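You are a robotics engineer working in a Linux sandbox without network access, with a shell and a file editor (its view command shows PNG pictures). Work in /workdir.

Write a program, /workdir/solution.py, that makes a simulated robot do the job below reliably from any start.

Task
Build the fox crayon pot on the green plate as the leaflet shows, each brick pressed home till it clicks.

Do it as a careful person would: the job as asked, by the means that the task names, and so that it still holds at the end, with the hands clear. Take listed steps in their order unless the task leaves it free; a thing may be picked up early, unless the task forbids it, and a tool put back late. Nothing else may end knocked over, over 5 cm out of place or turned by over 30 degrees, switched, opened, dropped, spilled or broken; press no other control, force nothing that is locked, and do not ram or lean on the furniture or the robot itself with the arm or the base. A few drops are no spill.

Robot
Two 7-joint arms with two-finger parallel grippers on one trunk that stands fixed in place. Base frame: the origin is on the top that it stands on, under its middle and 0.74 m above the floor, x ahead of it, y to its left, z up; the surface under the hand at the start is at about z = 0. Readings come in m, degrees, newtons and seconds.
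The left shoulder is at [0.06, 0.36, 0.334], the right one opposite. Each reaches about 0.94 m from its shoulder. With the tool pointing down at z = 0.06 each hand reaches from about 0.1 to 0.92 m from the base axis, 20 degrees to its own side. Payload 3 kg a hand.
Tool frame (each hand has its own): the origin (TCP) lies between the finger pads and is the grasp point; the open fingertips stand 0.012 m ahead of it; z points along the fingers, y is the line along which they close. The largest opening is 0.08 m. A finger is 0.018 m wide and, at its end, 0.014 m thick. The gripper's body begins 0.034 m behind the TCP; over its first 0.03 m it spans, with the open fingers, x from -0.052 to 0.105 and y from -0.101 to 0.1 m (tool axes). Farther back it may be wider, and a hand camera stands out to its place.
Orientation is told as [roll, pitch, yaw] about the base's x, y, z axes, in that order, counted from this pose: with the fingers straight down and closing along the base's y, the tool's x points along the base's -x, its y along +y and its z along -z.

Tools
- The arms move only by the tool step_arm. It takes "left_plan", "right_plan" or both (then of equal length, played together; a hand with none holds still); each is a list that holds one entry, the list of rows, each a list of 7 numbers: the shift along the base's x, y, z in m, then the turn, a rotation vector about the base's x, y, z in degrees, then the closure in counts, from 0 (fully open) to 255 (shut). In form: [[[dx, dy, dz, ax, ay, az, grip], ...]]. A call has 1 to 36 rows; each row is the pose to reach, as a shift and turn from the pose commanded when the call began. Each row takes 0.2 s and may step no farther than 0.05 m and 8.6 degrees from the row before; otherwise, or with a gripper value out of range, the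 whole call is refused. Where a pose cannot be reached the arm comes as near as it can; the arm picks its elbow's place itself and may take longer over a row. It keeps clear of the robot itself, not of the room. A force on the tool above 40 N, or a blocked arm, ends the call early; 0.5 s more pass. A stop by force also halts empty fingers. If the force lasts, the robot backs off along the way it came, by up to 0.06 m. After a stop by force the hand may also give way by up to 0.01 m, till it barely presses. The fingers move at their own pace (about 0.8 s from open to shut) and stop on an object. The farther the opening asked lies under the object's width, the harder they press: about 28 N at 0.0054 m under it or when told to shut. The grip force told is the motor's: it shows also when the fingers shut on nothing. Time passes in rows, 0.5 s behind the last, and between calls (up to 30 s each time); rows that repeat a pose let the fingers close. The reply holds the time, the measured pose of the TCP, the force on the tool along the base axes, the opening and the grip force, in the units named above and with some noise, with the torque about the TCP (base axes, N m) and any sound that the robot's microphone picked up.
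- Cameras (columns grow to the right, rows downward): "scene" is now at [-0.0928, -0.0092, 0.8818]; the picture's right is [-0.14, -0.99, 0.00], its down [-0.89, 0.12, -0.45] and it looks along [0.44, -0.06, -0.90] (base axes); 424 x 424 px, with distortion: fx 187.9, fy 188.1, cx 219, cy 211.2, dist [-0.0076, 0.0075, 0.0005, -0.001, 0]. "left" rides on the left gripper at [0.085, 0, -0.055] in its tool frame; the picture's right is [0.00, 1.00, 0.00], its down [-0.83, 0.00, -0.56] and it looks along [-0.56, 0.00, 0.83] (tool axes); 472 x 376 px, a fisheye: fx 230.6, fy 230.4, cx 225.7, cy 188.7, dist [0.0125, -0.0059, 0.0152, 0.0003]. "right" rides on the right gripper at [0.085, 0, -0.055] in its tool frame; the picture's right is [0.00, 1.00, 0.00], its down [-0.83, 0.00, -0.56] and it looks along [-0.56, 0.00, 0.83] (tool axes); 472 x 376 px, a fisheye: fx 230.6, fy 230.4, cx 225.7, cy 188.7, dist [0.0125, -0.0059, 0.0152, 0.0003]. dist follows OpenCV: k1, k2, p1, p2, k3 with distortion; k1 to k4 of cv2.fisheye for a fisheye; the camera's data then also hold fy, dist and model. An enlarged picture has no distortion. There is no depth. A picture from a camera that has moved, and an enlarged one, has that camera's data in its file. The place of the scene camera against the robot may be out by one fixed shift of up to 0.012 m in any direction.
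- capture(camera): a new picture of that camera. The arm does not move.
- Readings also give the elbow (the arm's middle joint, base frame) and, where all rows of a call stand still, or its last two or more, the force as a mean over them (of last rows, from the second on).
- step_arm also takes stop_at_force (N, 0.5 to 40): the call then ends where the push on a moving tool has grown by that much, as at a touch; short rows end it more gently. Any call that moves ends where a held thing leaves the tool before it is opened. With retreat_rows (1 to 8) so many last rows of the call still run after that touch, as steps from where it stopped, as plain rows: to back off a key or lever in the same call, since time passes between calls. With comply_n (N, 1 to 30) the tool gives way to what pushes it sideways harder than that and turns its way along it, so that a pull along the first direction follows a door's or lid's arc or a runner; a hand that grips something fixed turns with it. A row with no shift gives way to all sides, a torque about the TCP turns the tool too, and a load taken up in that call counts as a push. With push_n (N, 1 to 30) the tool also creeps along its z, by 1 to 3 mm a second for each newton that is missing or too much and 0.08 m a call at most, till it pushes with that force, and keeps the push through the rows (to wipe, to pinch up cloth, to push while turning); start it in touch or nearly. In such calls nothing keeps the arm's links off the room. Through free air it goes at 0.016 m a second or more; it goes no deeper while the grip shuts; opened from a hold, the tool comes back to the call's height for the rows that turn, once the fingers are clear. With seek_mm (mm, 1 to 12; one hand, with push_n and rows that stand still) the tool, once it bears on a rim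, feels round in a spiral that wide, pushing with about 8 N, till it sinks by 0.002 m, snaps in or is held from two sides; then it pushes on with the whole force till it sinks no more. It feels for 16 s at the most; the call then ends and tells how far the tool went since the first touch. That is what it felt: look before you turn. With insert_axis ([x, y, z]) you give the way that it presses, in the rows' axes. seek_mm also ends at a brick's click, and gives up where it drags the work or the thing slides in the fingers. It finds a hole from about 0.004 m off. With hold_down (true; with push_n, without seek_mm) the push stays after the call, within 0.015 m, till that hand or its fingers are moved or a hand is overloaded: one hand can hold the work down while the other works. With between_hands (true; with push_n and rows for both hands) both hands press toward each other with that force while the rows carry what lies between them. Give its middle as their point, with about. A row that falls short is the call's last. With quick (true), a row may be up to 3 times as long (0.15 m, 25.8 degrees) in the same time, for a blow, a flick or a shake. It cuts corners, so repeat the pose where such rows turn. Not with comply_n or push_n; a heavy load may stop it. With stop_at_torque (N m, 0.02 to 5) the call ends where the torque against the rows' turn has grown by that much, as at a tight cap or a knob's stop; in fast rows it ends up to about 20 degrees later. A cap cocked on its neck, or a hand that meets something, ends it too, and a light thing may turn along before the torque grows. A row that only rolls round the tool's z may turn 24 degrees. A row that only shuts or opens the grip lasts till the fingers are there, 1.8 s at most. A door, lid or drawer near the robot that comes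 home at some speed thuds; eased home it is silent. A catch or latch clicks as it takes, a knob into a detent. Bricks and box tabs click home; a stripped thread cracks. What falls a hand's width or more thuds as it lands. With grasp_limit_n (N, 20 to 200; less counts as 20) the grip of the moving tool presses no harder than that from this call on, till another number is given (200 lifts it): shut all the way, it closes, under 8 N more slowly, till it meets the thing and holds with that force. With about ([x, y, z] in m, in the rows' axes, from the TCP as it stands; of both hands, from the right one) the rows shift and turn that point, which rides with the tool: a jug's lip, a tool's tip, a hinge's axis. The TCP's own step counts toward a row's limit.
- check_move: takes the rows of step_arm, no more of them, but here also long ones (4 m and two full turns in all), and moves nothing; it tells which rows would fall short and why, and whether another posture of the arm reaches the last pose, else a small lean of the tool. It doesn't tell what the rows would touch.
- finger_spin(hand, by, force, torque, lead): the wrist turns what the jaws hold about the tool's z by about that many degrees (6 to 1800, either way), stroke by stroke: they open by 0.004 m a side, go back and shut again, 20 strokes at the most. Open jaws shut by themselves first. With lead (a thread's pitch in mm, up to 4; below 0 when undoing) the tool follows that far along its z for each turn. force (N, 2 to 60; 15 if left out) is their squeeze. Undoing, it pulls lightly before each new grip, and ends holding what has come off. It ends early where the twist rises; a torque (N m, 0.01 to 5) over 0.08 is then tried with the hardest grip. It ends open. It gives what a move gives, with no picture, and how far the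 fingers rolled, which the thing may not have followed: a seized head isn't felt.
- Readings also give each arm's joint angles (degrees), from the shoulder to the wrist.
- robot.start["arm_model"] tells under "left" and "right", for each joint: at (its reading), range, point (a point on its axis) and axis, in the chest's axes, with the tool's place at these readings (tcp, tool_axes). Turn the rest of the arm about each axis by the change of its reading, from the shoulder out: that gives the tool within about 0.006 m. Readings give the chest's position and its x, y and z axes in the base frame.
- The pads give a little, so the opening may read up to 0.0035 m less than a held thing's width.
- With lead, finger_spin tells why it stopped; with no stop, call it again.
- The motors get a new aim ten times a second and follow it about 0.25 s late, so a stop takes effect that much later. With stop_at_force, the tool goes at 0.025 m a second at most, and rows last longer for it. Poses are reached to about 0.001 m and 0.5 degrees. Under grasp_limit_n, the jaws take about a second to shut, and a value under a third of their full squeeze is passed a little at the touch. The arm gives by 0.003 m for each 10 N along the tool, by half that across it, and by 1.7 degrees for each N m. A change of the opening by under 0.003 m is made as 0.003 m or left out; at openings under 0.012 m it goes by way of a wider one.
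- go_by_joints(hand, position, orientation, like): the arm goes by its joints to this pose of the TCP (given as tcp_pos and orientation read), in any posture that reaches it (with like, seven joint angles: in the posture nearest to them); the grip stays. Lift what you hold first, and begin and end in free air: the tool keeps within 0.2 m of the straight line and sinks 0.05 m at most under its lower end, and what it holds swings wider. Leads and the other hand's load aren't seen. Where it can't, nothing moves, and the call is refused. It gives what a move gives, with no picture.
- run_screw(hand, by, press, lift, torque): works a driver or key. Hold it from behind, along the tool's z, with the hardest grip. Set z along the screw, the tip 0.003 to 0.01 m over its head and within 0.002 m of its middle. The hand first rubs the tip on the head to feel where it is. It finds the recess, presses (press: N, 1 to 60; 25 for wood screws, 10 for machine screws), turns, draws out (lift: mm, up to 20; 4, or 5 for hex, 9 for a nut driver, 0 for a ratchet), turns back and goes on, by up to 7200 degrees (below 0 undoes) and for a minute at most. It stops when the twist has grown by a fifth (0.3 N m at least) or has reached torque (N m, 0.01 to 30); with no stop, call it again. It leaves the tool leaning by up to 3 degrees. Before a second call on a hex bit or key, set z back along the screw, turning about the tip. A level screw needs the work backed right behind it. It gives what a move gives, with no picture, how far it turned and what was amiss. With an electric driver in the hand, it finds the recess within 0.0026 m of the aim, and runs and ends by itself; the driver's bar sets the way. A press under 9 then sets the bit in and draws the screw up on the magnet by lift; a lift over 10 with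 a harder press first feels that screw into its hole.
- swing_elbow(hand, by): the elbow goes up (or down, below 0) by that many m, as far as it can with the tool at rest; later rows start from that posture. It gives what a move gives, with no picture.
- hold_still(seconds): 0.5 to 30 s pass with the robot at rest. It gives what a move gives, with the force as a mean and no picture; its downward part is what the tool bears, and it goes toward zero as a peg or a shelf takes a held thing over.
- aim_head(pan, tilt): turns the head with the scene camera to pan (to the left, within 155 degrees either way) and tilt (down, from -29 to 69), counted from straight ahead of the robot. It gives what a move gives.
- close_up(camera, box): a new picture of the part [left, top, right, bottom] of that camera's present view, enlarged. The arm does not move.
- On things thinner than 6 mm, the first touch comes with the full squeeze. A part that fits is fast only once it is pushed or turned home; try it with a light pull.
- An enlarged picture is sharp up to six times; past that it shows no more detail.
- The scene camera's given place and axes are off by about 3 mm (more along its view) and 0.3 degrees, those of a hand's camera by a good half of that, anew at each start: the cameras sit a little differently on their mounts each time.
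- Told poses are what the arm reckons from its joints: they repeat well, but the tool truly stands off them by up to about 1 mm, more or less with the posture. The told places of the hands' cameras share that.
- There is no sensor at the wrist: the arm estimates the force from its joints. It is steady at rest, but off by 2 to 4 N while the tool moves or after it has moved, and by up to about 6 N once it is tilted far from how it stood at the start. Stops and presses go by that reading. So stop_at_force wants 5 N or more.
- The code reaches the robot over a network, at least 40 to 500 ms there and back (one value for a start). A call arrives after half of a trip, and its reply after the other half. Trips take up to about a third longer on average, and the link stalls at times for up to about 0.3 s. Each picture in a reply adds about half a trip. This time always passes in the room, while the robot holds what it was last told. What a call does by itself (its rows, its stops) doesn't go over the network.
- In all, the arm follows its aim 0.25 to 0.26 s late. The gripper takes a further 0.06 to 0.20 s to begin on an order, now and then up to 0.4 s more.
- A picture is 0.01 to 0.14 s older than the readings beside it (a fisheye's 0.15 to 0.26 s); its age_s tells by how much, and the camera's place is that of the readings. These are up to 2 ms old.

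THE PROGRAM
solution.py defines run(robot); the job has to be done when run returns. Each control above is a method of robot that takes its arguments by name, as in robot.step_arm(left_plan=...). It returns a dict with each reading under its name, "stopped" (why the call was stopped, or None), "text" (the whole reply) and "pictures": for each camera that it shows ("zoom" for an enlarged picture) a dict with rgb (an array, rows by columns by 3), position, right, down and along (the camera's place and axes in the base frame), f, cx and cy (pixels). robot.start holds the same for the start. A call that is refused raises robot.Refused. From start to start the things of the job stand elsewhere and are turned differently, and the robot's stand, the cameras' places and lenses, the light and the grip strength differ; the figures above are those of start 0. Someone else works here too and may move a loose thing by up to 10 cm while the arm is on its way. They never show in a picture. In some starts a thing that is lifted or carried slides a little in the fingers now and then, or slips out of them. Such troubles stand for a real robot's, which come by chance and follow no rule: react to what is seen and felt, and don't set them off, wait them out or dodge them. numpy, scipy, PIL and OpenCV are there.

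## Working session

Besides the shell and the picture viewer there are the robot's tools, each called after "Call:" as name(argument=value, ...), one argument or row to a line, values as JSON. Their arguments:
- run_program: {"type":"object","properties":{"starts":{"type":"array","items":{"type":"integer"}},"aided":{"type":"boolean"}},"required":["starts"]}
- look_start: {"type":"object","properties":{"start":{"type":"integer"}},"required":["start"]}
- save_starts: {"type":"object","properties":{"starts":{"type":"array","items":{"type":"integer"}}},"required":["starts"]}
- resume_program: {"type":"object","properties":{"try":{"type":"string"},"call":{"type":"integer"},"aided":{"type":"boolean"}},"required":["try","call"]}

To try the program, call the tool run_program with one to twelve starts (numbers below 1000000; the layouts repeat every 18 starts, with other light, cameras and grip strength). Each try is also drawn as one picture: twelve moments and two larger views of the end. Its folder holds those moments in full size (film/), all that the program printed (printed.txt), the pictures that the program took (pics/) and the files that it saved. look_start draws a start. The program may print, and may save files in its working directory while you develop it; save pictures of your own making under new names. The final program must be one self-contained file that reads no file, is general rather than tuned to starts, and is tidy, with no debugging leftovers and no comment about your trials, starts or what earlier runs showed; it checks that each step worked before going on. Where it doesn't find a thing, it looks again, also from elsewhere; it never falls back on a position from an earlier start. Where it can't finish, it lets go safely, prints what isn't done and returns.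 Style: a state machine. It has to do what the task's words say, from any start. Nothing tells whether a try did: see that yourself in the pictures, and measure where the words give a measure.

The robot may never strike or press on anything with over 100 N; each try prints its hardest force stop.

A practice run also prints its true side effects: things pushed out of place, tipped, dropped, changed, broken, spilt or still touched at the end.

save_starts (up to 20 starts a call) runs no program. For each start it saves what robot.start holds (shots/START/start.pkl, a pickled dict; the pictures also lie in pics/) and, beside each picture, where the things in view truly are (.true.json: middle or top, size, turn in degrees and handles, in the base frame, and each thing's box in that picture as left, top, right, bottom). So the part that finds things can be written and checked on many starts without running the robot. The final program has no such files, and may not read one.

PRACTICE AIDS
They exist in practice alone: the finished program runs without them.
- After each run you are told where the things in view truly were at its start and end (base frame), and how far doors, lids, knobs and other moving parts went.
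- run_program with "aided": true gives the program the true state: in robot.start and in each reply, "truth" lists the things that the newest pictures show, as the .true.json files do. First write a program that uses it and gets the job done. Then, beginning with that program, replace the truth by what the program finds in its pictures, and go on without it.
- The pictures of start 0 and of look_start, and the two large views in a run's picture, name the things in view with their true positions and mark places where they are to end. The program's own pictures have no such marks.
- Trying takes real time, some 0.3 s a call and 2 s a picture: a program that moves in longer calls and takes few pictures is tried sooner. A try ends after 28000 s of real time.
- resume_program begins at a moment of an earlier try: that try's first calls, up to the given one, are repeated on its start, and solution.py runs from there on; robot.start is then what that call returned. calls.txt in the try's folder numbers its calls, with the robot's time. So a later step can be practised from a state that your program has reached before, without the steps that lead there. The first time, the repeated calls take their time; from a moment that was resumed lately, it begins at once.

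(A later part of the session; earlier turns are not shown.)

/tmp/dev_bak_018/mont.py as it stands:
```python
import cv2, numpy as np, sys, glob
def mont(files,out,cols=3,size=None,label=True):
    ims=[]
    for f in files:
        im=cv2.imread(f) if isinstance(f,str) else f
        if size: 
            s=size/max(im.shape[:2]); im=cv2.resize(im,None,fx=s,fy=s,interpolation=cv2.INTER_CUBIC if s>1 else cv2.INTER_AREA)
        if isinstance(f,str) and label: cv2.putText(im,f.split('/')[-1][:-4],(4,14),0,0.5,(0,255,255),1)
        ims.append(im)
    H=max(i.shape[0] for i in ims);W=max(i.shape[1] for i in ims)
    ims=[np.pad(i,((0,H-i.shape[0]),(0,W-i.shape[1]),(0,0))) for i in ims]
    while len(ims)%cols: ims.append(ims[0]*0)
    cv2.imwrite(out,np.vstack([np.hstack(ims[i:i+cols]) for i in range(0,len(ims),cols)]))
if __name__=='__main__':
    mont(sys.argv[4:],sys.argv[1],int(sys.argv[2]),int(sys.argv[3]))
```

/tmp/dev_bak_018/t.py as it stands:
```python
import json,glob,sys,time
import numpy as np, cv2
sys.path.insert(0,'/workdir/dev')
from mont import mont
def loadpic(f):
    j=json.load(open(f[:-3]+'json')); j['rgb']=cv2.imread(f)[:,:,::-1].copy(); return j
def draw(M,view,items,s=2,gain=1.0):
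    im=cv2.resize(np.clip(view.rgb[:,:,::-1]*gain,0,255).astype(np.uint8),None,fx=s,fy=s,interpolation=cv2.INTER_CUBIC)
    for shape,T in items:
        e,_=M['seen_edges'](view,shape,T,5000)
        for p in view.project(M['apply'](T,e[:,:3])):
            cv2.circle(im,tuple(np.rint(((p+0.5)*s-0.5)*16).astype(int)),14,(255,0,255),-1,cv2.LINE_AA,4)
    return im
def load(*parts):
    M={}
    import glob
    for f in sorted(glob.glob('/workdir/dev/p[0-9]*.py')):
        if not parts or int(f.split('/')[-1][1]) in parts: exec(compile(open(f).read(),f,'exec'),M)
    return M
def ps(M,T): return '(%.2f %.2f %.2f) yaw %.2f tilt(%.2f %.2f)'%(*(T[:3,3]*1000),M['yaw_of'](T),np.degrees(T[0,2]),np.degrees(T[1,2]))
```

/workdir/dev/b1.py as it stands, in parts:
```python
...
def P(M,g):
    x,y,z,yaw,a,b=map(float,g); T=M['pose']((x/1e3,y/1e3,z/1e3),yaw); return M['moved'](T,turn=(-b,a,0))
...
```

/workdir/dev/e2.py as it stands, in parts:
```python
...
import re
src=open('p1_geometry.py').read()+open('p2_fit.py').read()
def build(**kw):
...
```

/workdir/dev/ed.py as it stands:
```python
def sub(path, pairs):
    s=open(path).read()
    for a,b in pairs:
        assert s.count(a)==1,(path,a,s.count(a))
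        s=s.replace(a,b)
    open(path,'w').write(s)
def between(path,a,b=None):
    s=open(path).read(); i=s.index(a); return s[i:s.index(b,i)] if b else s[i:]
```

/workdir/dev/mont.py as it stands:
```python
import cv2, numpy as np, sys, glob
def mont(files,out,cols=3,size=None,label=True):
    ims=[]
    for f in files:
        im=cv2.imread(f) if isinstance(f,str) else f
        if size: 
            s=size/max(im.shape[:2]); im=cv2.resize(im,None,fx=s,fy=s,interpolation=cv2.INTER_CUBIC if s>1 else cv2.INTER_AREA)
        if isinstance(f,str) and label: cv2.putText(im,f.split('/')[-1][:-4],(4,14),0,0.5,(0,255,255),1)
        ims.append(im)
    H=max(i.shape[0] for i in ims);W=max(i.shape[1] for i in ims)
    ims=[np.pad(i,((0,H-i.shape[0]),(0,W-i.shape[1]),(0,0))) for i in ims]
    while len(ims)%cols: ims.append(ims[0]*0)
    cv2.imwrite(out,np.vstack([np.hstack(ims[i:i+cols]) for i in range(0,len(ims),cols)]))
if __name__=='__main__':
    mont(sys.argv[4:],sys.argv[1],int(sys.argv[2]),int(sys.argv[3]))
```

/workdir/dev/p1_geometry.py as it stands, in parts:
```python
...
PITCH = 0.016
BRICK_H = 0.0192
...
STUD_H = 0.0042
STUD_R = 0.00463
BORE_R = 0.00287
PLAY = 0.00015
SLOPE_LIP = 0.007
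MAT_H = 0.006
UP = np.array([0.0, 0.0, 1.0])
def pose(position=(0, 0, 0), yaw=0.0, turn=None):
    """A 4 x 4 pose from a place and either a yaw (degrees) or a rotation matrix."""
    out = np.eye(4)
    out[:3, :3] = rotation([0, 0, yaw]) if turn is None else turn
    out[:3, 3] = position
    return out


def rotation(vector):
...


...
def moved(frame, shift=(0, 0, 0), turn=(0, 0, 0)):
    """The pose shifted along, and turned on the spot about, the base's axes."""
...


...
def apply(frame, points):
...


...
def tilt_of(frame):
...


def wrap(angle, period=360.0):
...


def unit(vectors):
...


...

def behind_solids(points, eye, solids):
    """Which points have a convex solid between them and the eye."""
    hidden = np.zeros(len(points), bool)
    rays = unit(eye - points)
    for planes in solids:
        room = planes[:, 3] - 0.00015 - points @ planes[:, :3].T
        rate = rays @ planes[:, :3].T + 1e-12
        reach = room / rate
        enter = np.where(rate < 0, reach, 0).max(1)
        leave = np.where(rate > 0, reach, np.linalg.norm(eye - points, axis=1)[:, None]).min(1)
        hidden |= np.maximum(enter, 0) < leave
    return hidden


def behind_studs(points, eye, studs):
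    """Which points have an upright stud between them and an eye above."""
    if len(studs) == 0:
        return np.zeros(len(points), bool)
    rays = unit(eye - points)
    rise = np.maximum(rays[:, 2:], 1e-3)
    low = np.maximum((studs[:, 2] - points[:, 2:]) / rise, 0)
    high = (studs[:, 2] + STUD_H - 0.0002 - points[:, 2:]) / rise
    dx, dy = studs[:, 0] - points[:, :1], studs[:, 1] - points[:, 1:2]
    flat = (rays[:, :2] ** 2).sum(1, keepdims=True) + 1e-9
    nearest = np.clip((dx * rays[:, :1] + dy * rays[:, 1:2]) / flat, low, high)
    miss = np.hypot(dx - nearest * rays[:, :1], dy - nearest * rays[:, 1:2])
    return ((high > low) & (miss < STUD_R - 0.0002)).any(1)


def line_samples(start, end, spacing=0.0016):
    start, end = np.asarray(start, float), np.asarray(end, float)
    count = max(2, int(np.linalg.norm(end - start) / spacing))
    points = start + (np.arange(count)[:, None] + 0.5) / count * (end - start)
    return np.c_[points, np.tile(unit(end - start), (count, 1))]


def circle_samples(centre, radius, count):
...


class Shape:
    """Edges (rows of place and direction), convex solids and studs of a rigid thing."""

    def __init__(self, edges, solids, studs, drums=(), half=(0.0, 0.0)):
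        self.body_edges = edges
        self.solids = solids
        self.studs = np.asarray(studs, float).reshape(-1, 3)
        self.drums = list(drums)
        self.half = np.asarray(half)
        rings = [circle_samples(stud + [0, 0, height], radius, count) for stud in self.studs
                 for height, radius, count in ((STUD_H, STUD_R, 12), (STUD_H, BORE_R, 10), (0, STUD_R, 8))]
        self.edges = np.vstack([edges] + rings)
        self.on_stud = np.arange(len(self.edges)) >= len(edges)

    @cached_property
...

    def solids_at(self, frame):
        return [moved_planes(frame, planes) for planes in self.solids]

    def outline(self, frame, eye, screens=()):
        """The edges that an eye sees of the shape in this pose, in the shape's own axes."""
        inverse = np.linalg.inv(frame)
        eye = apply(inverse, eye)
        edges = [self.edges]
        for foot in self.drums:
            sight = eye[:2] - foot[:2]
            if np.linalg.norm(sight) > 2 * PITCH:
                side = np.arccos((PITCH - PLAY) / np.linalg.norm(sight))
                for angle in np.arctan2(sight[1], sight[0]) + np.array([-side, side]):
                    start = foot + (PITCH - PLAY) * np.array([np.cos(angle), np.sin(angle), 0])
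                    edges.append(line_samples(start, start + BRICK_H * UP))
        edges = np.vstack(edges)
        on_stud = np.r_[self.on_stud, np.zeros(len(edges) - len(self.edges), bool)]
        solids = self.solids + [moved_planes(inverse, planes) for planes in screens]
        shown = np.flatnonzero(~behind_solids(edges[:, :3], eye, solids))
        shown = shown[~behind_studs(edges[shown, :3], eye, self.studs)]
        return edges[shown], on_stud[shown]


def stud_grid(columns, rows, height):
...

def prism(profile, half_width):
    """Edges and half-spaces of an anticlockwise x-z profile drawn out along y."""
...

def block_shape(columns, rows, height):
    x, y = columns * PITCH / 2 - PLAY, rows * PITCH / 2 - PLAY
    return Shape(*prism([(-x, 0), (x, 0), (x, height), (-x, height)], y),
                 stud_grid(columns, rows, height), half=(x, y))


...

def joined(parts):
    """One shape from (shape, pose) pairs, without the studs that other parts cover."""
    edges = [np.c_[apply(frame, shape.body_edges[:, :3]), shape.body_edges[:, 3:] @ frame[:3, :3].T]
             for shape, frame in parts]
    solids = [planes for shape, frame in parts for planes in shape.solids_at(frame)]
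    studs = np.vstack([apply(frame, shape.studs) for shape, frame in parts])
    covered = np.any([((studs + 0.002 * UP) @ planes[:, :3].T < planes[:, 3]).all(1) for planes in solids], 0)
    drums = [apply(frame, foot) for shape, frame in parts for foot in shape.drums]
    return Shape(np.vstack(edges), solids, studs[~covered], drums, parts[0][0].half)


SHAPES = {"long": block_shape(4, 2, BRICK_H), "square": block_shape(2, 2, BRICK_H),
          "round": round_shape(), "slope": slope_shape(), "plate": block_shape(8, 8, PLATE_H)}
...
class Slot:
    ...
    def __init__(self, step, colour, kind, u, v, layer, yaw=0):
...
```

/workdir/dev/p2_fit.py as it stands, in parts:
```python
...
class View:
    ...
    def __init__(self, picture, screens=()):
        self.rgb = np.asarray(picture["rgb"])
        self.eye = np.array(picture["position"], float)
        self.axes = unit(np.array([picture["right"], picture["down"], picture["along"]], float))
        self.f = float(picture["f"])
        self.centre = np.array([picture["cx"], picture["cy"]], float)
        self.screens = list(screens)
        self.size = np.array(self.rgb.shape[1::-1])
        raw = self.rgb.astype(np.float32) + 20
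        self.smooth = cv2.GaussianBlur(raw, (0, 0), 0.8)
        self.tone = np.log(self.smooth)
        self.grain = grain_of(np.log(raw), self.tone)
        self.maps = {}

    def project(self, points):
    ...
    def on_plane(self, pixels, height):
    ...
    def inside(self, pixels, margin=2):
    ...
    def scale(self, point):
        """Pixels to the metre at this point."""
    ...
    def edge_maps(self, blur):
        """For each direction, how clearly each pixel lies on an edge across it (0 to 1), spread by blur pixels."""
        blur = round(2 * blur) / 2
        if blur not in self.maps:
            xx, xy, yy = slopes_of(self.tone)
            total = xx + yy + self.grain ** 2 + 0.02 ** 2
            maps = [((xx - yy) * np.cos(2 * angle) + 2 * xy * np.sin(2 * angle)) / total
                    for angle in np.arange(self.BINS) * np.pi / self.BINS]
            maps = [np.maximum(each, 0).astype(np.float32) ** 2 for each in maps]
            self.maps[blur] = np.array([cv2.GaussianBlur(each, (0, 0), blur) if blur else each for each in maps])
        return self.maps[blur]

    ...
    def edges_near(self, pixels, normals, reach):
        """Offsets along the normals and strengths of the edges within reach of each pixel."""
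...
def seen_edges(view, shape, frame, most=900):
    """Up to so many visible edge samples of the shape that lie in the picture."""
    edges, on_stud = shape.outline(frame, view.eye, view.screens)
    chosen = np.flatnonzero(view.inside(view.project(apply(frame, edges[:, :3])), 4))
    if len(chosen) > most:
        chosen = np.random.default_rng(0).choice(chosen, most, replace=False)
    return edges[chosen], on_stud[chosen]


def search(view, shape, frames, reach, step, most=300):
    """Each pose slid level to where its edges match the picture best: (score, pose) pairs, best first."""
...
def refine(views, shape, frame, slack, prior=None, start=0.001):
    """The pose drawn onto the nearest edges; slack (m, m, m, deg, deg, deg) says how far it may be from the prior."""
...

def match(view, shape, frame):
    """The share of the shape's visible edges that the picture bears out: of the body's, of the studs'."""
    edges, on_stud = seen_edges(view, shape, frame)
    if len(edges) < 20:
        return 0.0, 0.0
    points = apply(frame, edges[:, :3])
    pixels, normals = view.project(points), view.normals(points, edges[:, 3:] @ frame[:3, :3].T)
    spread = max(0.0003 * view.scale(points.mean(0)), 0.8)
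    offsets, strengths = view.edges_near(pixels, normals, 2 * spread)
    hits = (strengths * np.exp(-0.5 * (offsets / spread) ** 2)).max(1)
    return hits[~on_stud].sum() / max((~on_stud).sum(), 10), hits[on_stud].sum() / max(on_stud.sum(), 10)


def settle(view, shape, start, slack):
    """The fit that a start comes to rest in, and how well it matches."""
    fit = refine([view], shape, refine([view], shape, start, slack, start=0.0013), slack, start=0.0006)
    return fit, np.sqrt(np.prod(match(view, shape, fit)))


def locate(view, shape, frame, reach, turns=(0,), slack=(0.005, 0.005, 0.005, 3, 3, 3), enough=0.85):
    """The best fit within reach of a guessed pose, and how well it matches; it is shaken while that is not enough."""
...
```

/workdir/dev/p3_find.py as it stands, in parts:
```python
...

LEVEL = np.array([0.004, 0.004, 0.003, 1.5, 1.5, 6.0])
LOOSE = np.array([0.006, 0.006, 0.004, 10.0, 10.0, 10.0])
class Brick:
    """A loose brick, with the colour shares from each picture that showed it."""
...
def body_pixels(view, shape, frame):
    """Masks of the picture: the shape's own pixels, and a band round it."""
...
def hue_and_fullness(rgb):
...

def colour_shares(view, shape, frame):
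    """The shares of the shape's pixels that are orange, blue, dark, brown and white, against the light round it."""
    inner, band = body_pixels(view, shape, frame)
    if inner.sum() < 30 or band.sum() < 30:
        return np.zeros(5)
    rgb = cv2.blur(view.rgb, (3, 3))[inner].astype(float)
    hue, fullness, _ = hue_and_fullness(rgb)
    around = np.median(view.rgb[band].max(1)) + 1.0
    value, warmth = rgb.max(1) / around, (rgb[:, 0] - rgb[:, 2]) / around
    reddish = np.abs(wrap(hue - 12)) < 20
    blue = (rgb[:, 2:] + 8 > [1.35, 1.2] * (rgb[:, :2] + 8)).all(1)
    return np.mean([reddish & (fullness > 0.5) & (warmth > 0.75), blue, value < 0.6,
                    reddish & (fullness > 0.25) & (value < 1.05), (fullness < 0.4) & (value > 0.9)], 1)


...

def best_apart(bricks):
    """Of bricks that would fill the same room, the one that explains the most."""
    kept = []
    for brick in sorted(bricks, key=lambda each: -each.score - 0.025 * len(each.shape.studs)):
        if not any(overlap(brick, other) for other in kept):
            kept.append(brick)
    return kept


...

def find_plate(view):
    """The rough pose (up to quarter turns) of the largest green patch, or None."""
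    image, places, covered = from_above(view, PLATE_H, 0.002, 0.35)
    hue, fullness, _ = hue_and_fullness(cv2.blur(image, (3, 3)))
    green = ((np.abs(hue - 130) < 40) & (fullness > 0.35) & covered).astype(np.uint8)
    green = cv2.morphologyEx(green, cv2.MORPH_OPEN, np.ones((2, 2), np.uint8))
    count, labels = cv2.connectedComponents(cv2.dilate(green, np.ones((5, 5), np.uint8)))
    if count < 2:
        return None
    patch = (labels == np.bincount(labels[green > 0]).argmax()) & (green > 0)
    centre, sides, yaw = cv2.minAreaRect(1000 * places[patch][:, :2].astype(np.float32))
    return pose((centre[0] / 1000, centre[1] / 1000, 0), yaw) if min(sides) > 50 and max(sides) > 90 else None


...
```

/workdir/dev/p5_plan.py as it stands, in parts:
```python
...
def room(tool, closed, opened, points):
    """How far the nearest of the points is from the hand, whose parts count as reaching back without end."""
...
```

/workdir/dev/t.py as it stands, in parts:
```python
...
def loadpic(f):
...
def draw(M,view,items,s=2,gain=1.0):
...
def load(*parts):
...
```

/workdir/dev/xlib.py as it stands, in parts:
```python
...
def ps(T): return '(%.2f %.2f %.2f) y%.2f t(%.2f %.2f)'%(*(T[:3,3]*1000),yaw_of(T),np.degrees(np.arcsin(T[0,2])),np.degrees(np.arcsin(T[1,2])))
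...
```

View /tmp/m.png

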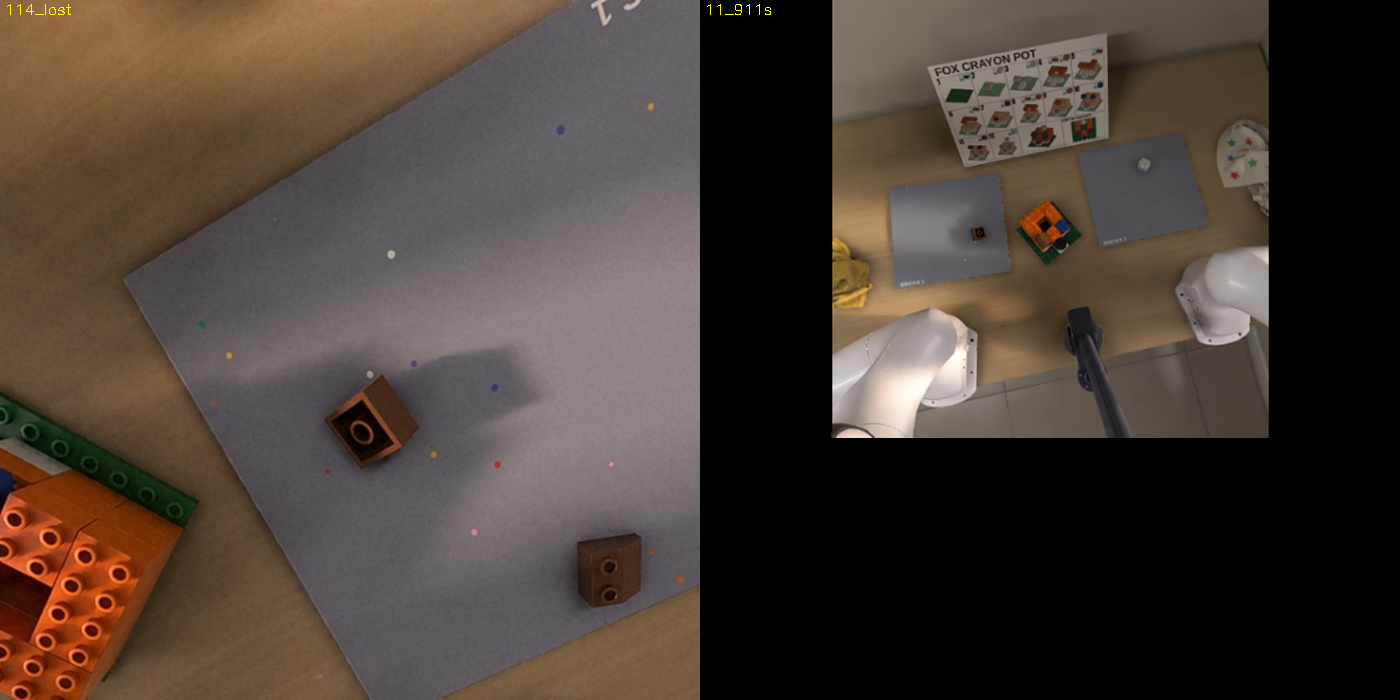

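```bash
cd /workdir/dev && export OMP_NUM_THREADS=1 OPENBLAS_NUM_THREADS=1; python3 - <<'E'
from b1 import *
M=load(1,2,3)
zs=sorted(glob.glob('/workdir/runs/020_start19/pics/*zoom.png'),key=lambda f:int(f.split('/')[-1].split('_')[0]))
k=0
P0=np.array([0.315,0.225,0.015])
for f in zs[-85:]:
    v=M['View'](loadpic(f)); p=v.project(P0)
    if v.inside(p,70) and k<8 and v.scale(P0)>1500:
        r=int(0.045*v.scale(P0)); x,y=p.astype(int)
        crop=v.rgb[max(y-r,0):y+r,max(x-r,0):x+r,::-1]
        cv2.imwrite(f'/tmp/s{k}.png',cv2.resize(np.clip(crop*1.8,0,255).astype(np.uint8),(380,380),interpolation=cv2.INTER_CUBIC)); print(k,f,np.round(v.eye,2),v.rgb.shape); k+=1
E
python3 mont.py /tmp/m.png 4 380 /tmp/s[0-7].png
```

```text
0 /workdir/runs/020_start19/pics/600_zoom.png [0.29 0.3  0.25] (472, 472, 3)
1 /workdir/runs/020_start19/pics/669_zoom.png [0.3  0.17 0.38] (472, 472, 3)
2 /workdir/runs/020_start19/pics/709_zoom.png [0.3  0.24 0.35] (472, 472, 3)
3 /workdir/runs/020_start19/pics/750_zoom.png [0.3  0.1  0.32] (472, 472, 3)
4 /workdir/runs/020_start19/pics/758_zoom.png [0.3  0.38 0.32] (472, 472, 3)
```

View /tmp/m.png

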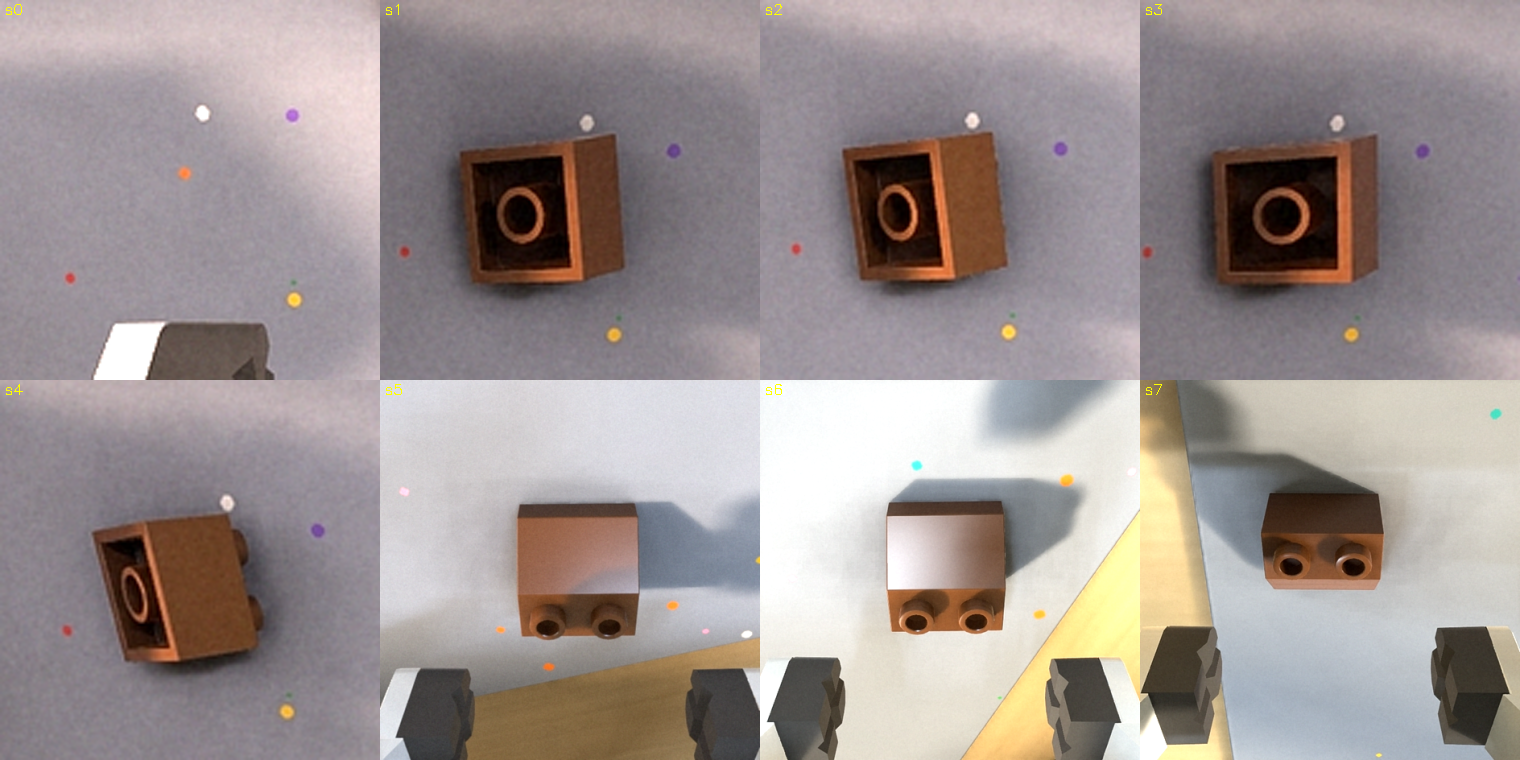

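```bash
cd /workdir/dev && python3 - <<'E'
from ed import *
G='p1_geometry.py'
sub(G,[("PLAY = 0.00015\n","WALL = 0.0028\nTUBE_RADII = (0.0051, 0.0067)\nPLAY = 0.00015\n"),
(between(G,'def behind_studs','def line_samples'),'''def behind_studs(points, eye, studs):
    """Which points have a stud between them and the eye."""
    if len(studs) == 0:
        return np.zeros(len(points), bool)
    rays = unit(eye - points)
    ends = [(studs[:, 2] + height - points[:, 2:]) / (rays[:, 2:] + 1e-9) for height in (0, STUD_H - 0.0002)]
    low, high = np.maximum(np.minimum(*ends), 0), np.maximum(*ends)
    dx, dy = studs[:, 0] - points[:, :1], studs[:, 1] - points[:, 1:2]
    flat = (rays[:, :2] ** 2).sum(1, keepdims=True) + 1e-9
    nearest = np.clip((dx * rays[:, :1] + dy * rays[:, 1:2]) / flat, low, high)
    miss = np.hypot(dx - nearest * rays[:, :1], dy - nearest * rays[:, 1:2])
    return ((high > low) & (miss < STUD_R - 0.0002)).any(1)


'''),
("""    def __init__(self, edges, solids, studs, drums=(), half=(0.0, 0.0)):""","""    def __init__(self, edges, solids, studs, half, drums=(), underside=()):"""),
("        self.edges = np.vstack([edges] + rings)\n        self.on_stud = np.arange(len(self.edges)) >= len(edges)\n",
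 "        self.edges = np.vstack([edges, *rings, *underside])\n        self.is_detail = np.arange(len(self.edges)) >= len(edges)\n"),
("""    def solids_at(self""","""    def lowest(self, frame):
        return apply(frame, self.edges[:, :3])[:, 2].min()

    def solids_at(self"""),
("""        \"\"\"The edges that an eye sees of the shape in this pose, in the shape's own axes.\"\"\"""","""        \"\"\"The edges that an eye sees of the shape in this pose, in the shape's own axes, and which are details.\"\"\""""),
("on_stud = np.r_[self.on_stud, np.zeros(len(edges) - len(self.edges), bool)]","is_detail = np.r_[self.is_detail, np.zeros(len(edges) - len(self.edges), bool)]"),
("return edges[shown], on_stud[shown]","return edges[shown], is_detail[shown]"),
(between(G,'def block_shape','def joined'),'''def tubes(count):
    return [circle_samples(np.array(centre), radius, 18) for centre in stud_grid(count, 1, 0) for radius in TUBE_RADII]


def hollow(x, y):
    """The edges that the underside of a box-shaped brick shows."""
    corners = np.array([(-1, -1, 0), (1, -1, 0), (1, 1, 0), (-1, 1, 0)]) * (x - WALL, y - WALL, 0)
    return [line_samples(corners[i - 1], corners[i], 0.003) for i in range(4)] + tubes(round(2 * x / PITCH) - 1)


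def block_shape(columns, rows, height):
    x, y = columns * PITCH / 2 - PLAY, rows * PITCH / 2 - PLAY
    return Shape(*prism([(-x, 0), (x, 0), (x, height), (-x, height)], y),
                 stud_grid(columns, rows, height), (x, y), underside=hollow(x, y))


def slope_shape():
    """The studs stand on the -x half and the roof falls toward +x."""
    x = PITCH - PLAY
    profile = [(-x, 0), (x, 0), (x, SLOPE_LIP), (0, BRICK_H), (-x, BRICK_H)]
    return Shape(*prism(profile, x), stud_grid(2, 2, BRICK_H)[:2], (x, x), underside=hollow(x, x))


def round_shape():
    radius = PITCH - PLAY
    edges = np.vstack([circle_samples(height * UP, radius, 60) for height in (0, BRICK_H)])
    walls = circle_samples(np.zeros(3), 1.0, 30)[:, :3]
    planes = np.vstack([np.c_[walls, np.full(30, radius)], [[0, 0, 1, BRICK_H], [0, 0, -1, 0]]])
    return Shape(edges, [planes], stud_grid(2, 2, BRICK_H), (radius, radius), [np.zeros(3)], tubes(1))


'''),
("studs[~covered], drums, parts[0][0].half)","studs[~covered], parts[0][0].half, drums)"),
("""    covered = np.any([((studs + 0.002 * UP) @ planes[:, :3].T < planes[:, 3]).all(1) for planes in solids], 0)
""","""    covered = inside_solids(studs + 0.002 * UP, solids)
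"""),
("def behind_solids(",'''def inside_solids(points, solids):
    return np.any([np.zeros(len(points), bool)] + [(points @ planes[:, :3].T < planes[:, 3]).all(1) for planes in solids], 0)


def behind_solids('''),
])
F='p2_fit.py'
sub(F,[("""    edges, on_stud = shape.outline(frame""","""    edges, is_detail = shape.outline(frame"""),
("return edges[chosen], on_stud[chosen]","return edges[chosen], is_detail[chosen]"),
(between(F,'def match(','def settle('),'''def borne_out(view, frame, edges):
    """How well the picture bears out each of the edge samples, from 0 to 1."""
    points = apply(frame, edges[:, :3])
    pixels, normals = view.project(points), view.normals(points, edges[:, 3:] @ frame[:3, :3].T)
    spread = max(0.0003 * view.scale(points.mean(0)), 0.8)
    offsets, strengths = view.edges_near(pixels, normals, 2 * spread)
    return (strengths * np.exp(-0.5 * (offsets / spread) ** 2)).max(1)


def match(view, shape, frame):
    """How well the picture bears out both the shape's body and its details, from 0 to 1."""
    edges, is_detail = seen_edges(view, shape, frame)
    if len(edges) < 20:
        return 0.0
    hits = borne_out(view, frame, edges)
    return np.sqrt(np.prod([hits[part].sum() / max(part.sum(), 10) for part in (is_detail, ~is_detail)]))


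def discount(view, shape, frame):
    """Keeps searches in this picture off the edges that a known thing accounts for."""
    edges, _ = seen_edges(view, shape, frame, 9000)
    if len(edges) >= 20:
        edges = edges[borne_out(view, frame, edges) > 0.4]
        strokes = view.project(apply(frame, edges[:, None, :3] + edges[:, None, 3:] * [[-0.0011], [0.0011]]))
        cv2.polylines(view.unexplained, list(np.rint(strokes).astype(np.int32)), False, 0, 3)
        view.maps.clear()


'''),
("return fit, np.sqrt(np.prod(match(view, shape, fit)))","return fit, match(view, shape, fit)"),
("        self.maps = {}\n","        self.unexplained = np.ones(self.rgb.shape[:2], np.uint8)\n        self.maps = {}\n"),
("maps = [np.maximum(each, 0).astype(np.float32) ** 2 for each in maps]","maps = [np.maximum(each, 0).astype(np.float32) ** 2 * self.unexplained for each in maps]"),
])
D='p3_find.py'
sub(D,[(between(D,'def colour_shares','def best_apart'),'''def colour_tests(rgb, around):
    """Which pixels look like each of the COLOURS, in the light round them."""
    hue, fullness, _ = hue_and_fullness(rgb)
    value, warmth = rgb.max(-1) / around, (rgb[..., 0] - rgb[..., 2]) / around
    reddish = np.abs(wrap(hue - 12)) < 20
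    return np.array([reddish & (fullness > 0.5) & (warmth > 0.75), (rgb[..., 2:] + 8 > [1.35, 1.2] * (rgb[..., :2] + 8)).all(-1),
                     value < 0.6, reddish & (fullness > 0.25) & (value < 1.05), (fullness < 0.4) & (value > 0.9)])


def colour_shares(view, shape, frame):
    """The shares of the shape's pixels that look like each of the COLOURS."""
    inner, band = body_pixels(view, shape, frame)
    if inner.sum() < 30 or band.sum() < 30:
        return np.zeros(len(COLOURS))
    return colour_tests(cv2.blur(view.rgb, (3, 3))[inner].astype(float), np.median(view.rgb[band].max(1)) + 1.0).mean(1)


def fit_brick(view, kind, frame):
    """The brick that this guess settles on, as level as the guess or leaning."""
    shape = SHAPES[kind]
    ground = max(MAT_H, shape.lowest(frame))
    guesses = [moved(frame, turn=(0, 0, turn)) for turn in (-4, 0, 4)]
    fits = []
    for _, start in search(view, shape, guesses, 0.002, 0.001, 150)[:1]:
        level = refine([view], shape, start, LEVEL)
        for fit in (level, refine([view], shape, start, LOOSE, start=0.0022)):
            fits.append((match(view, shape, fit) - 0.002 * tilt_of(fit), fit))
    score, frame = max(fits, key=lambda pair: pair[0], default=(0.0, frame))
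    score += 0.002 * tilt_of(frame)
    if 0.45 < score < 0.8:
        fit, better = locate(view, shape, frame, 0.002, slack=LOOSE, enough=0.8)
        if better - 0.002 * tilt_of(fit) > score - 0.002 * tilt_of(frame):
            score, frame = better, fit
    shares = colour_shares(view, shape, frame)
    lowest = shape.lowest(frame)
    if lowest < 0 or lowest > ground and score < 0.8:
        sight = frame[:3, 3] - view.eye
        frame = moved(frame, sight / sight[2] * (np.clip(lowest, 0, ground) - lowest))
    return Brick(kind, frame, score, [shares])


def overlap(first, second):
    """Whether two bricks would fill the same room."""
    for one, other in ((first, second), (second, first)):
        core = apply(np.linalg.inv(other.frame) @ one.frame, one.shape.studs * [1, 1, 0.5])
        if (np.abs(core - BRICK_H / 2 * UP) < [*other.shape.half, 0.016]).all(1).any():
            return True
    return False


'''),
("LEVEL = np.array(",'COLOURS = ("orange", "blue", "black", "brown", "white")\nLEVEL = np.array('),
("def find_plate(view):",'''def odd_spots(view, colour, wanted):
    """Pixels round which edges of this colour crowd that nothing known accounts for, the likeliest first."""
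    pixels = np.stack(np.meshgrid(*map(np.arange, view.size)), -1).astype(float)
    millimetre = view.scale(view.on_plane(view.size / 2, BRICK_H)) / 1000
    around = cv2.medianBlur(view.rgb.max(2), 2 * int(40 * millimetre) + 1) + 1.0
    coloured = colour_tests(cv2.blur(view.rgb, (3, 3)).astype(float), around)[COLOURS.index(colour)].astype(np.uint8)
    coloured = cv2.dilate(cv2.morphologyEx(coloured, cv2.MORPH_OPEN, np.ones((3, 3), np.uint8)), np.ones((7, 7), np.uint8))
    crowd = cv2.GaussianBlur(coloured * view.edge_maps(0).max(0) ** 2, (0, 0), 13 * millimetre)
    peaks = (crowd >= cv2.dilate(crowd, np.ones((int(25 * millimetre),) * 2, np.uint8))) & (crowd > 0.01)
    spots = pixels[peaks][np.argsort(-crowd[peaks])]
    return spots[wanted(view.on_plane(spots, BRICK_H))]


def resting_turns(kind):
    """The ways in which a brick can lie on level ground."""
    tips = {"long": [(90, 0, 0), (0, 90, 0)], "square": [(90, 0, 0)], "round": [(90, 0, 0)],
            "slope": [(90, 0, 0), (-90, 0, 0), (0, -90, 0), (0, 140, 0)]}[kind]
    rolls = (0, 22, 45, 68) if kind == "round" else (0,)
    turns = [np.eye(3), rotation((180, 0, 0))] + [rotation(tip) @ rotation(roll * UP) for tip in tips for roll in rolls]
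    return [rotation(yaw * UP) @ turn for turn in turns for yaw in range(0, 360, 8)]


def fit_fallen(view, kind, spot, grounds, turns, solids):
    """The best fit, in one of these attitudes on one of these grounds, round a pixel and outside the solids, and its score."""
    shape = SHAPES[kind]

    def free(frame):
        return shape.lowest(frame) > -0.008 and not inside_solids(apply(frame, shape.studs * [1, 1, 0.5]), solids).any()

    frames = []
    for turn, ground in product(turns, grounds):
        centred = pose(turn=turn) @ pose(-BRICK_H / 2 * UP)
        frames.append(moved(centred, view.on_plane(spot, ground - shape.lowest(centred))))
    starts = [frame for _, frame in search(view, shape, frames, 0.0175, 0.0025, 120)[:400] if free(frame)]
    starts = [frame for _, frame in search(view, shape, starts[:80], 0.0026, 0.0013, 250)]
    fits = [settle(view, shape, refine([view], shape, start, LOOSE, start=0.0025), LOOSE) for start in starts[:16]]
    fits = sorted((fit for fit in fits if free(fit[0])), key=lambda pair: -pair[1])
    fits += [locate(view, shape, frame, 0.003, slack=LOOSE) for frame, _ in fits[:2]]
    return max(fits, key=lambda pair: pair[1], default=(None, 0.0))


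def find_plate(view):'''),
("""    patch = (labels == np.bincount(labels[green > 0]).argmax()) & (green > 0)
    centre, sides, yaw = cv2.minAreaRect(1000 * places[patch][:, :2].astype(np.float32))
""","""    sizes = np.bincount(labels[green > 0])
    largest = places[(labels == sizes.argmax()) & (green > 0)].mean(0)
    patch = (green > 0) & (sizes[labels] > 25) & (np.linalg.norm(places - largest, axis=2) < 0.15)
    if not patch.any():
        return None
    centre, sides, yaw = cv2.minAreaRect(1000 * places[patch][:, :2].astype(np.float32))
"""),
])
E
export OMP_NUM_THREADS=1 OPENBLAS_NUM_THREADS=1; cat > b7.py <<'E'
from b1 import *
M=load(1,2,3)
k=0
for n in (669,709,750,758):
    v=M['View'](loadpic(f'/workdir/runs/020_start19/pics/{n}_zoom.png')); t=time.time()
    W=P(M,(285,29,0,-62,0,0)); ws=M['work_shape'](18); W,s=M['locate'](v,ws,W,0.005)
    if s>0.5: M['discount'](v,ws,W)
    spots=M['odd_spots'](v,'brown',lambda p:p[:,0]<0.5)
    print(n,s,np.round(v.on_plane(spots,0.019)[:4,:2],3).tolist())
    for spot in spots[:2]:
        F,sc=M['fit_fallen'](v,'slope',spot,[0.003],M['resting_turns']('slope'),ws.solids_at(W))
        if F is not None:
            print('   ',ps(M,F),'tilt %.0f'%M['tilt_of'](F),'%.2f'%sc,'%.1fs'%(time.time()-t))
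            cv2.imwrite(f'/tmp/s{k}.png',draw(M,v,[(M['SHAPES']['slope'],F)],2,1.5)); k+=1
for r in ('018_start20','018_start6'):
    f=sorted(glob.glob(f'/workdir/runs/{r}/pics/*zoom.png'),key=lambda f:int(f.split('/')[-1].split('_')[0]))[-1]
    v=M['View'](loadpic(f)); R=M['find_plate'](v); print(r,R is not None and ps(M,R))
E
python3 b7.py; grep -h measure /workdir/runs/018_start{20,6}/log.txt | tail -1 | cut -c1-200
```

```text
669 0.0 [[0.32, 0.214], [0.323, 0.141], [0.404, 0.137], [0.216, 0.152]]
    (320.12 212.85 13.86) yaw -82.79 tilt(-3.15 36.89) tilt 140 0.89 1.2s
    (312.04 146.23 35.13) yaw -2.86 tilt(-2.64 -57.12) tilt 86 0.81 2.3s
709 0.7708683621884296 [[0.32, 0.215], [0.252, 0.022], [0.319, 0.145], [0.361, 0.035]]
    (319.96 212.10 14.11) yaw -83.27 tilt(-4.16 36.80) tilt 140 0.90 2.7s
    (230.55 43.70 24.44) yaw 40.86 tilt(29.87 -44.43) tilt 69 0.62 3.7s
750 0.783320475295984 [[0.32, 0.214], [0.323, 0.138], [0.423, 0.133], [0.22, 0.146]]
    (320.44 214.04 13.44) yaw -82.30 tilt(-2.75 37.24) tilt 139 0.87 2.7s
    (315.16 138.61 38.51) yaw -3.12 tilt(3.24 56.62) tilt 82 0.69 3.8s
758 0.0 [[0.32, 0.216], [0.289, 0.151], [0.215, 0.347], [0.217, 0.385]]
    (320.15 210.33 14.87) yaw -83.50 tilt(-4.51 36.74) tilt 140 0.87 1.1s
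    (299.67 156.99 19.29) yaw 87.23 tilt(-2.34 -46.13) tilt 54 0.97 1.9s
018_start20 (379.22 92.18 0.00) yaw 88.67 tilt(0.00 0.00)
018_start6 False
   measure 0.83 0.78 rel (-0.59 -0.09 -0.49) y0.13 t(0.35 0.29) held (0.70 -0.16 -48.24) y179.82 t(-0.57 -0.20) work (360.86 165.41 0.22) y-118.82 t(0.04 -0.11)
```

```bash
cd /workdir/dev && f=$(ls runs 2>/dev/null; ls -t /workdir/runs/018_start6/pics/*zoom.png | sort -t/ -k6 -n | tail -1); cp $f /tmp/s5.png; python3 mont.py /tmp/m.png 3 500 /tmp/s{0,1,3,7,5}.png
```

```text
(no output)
```

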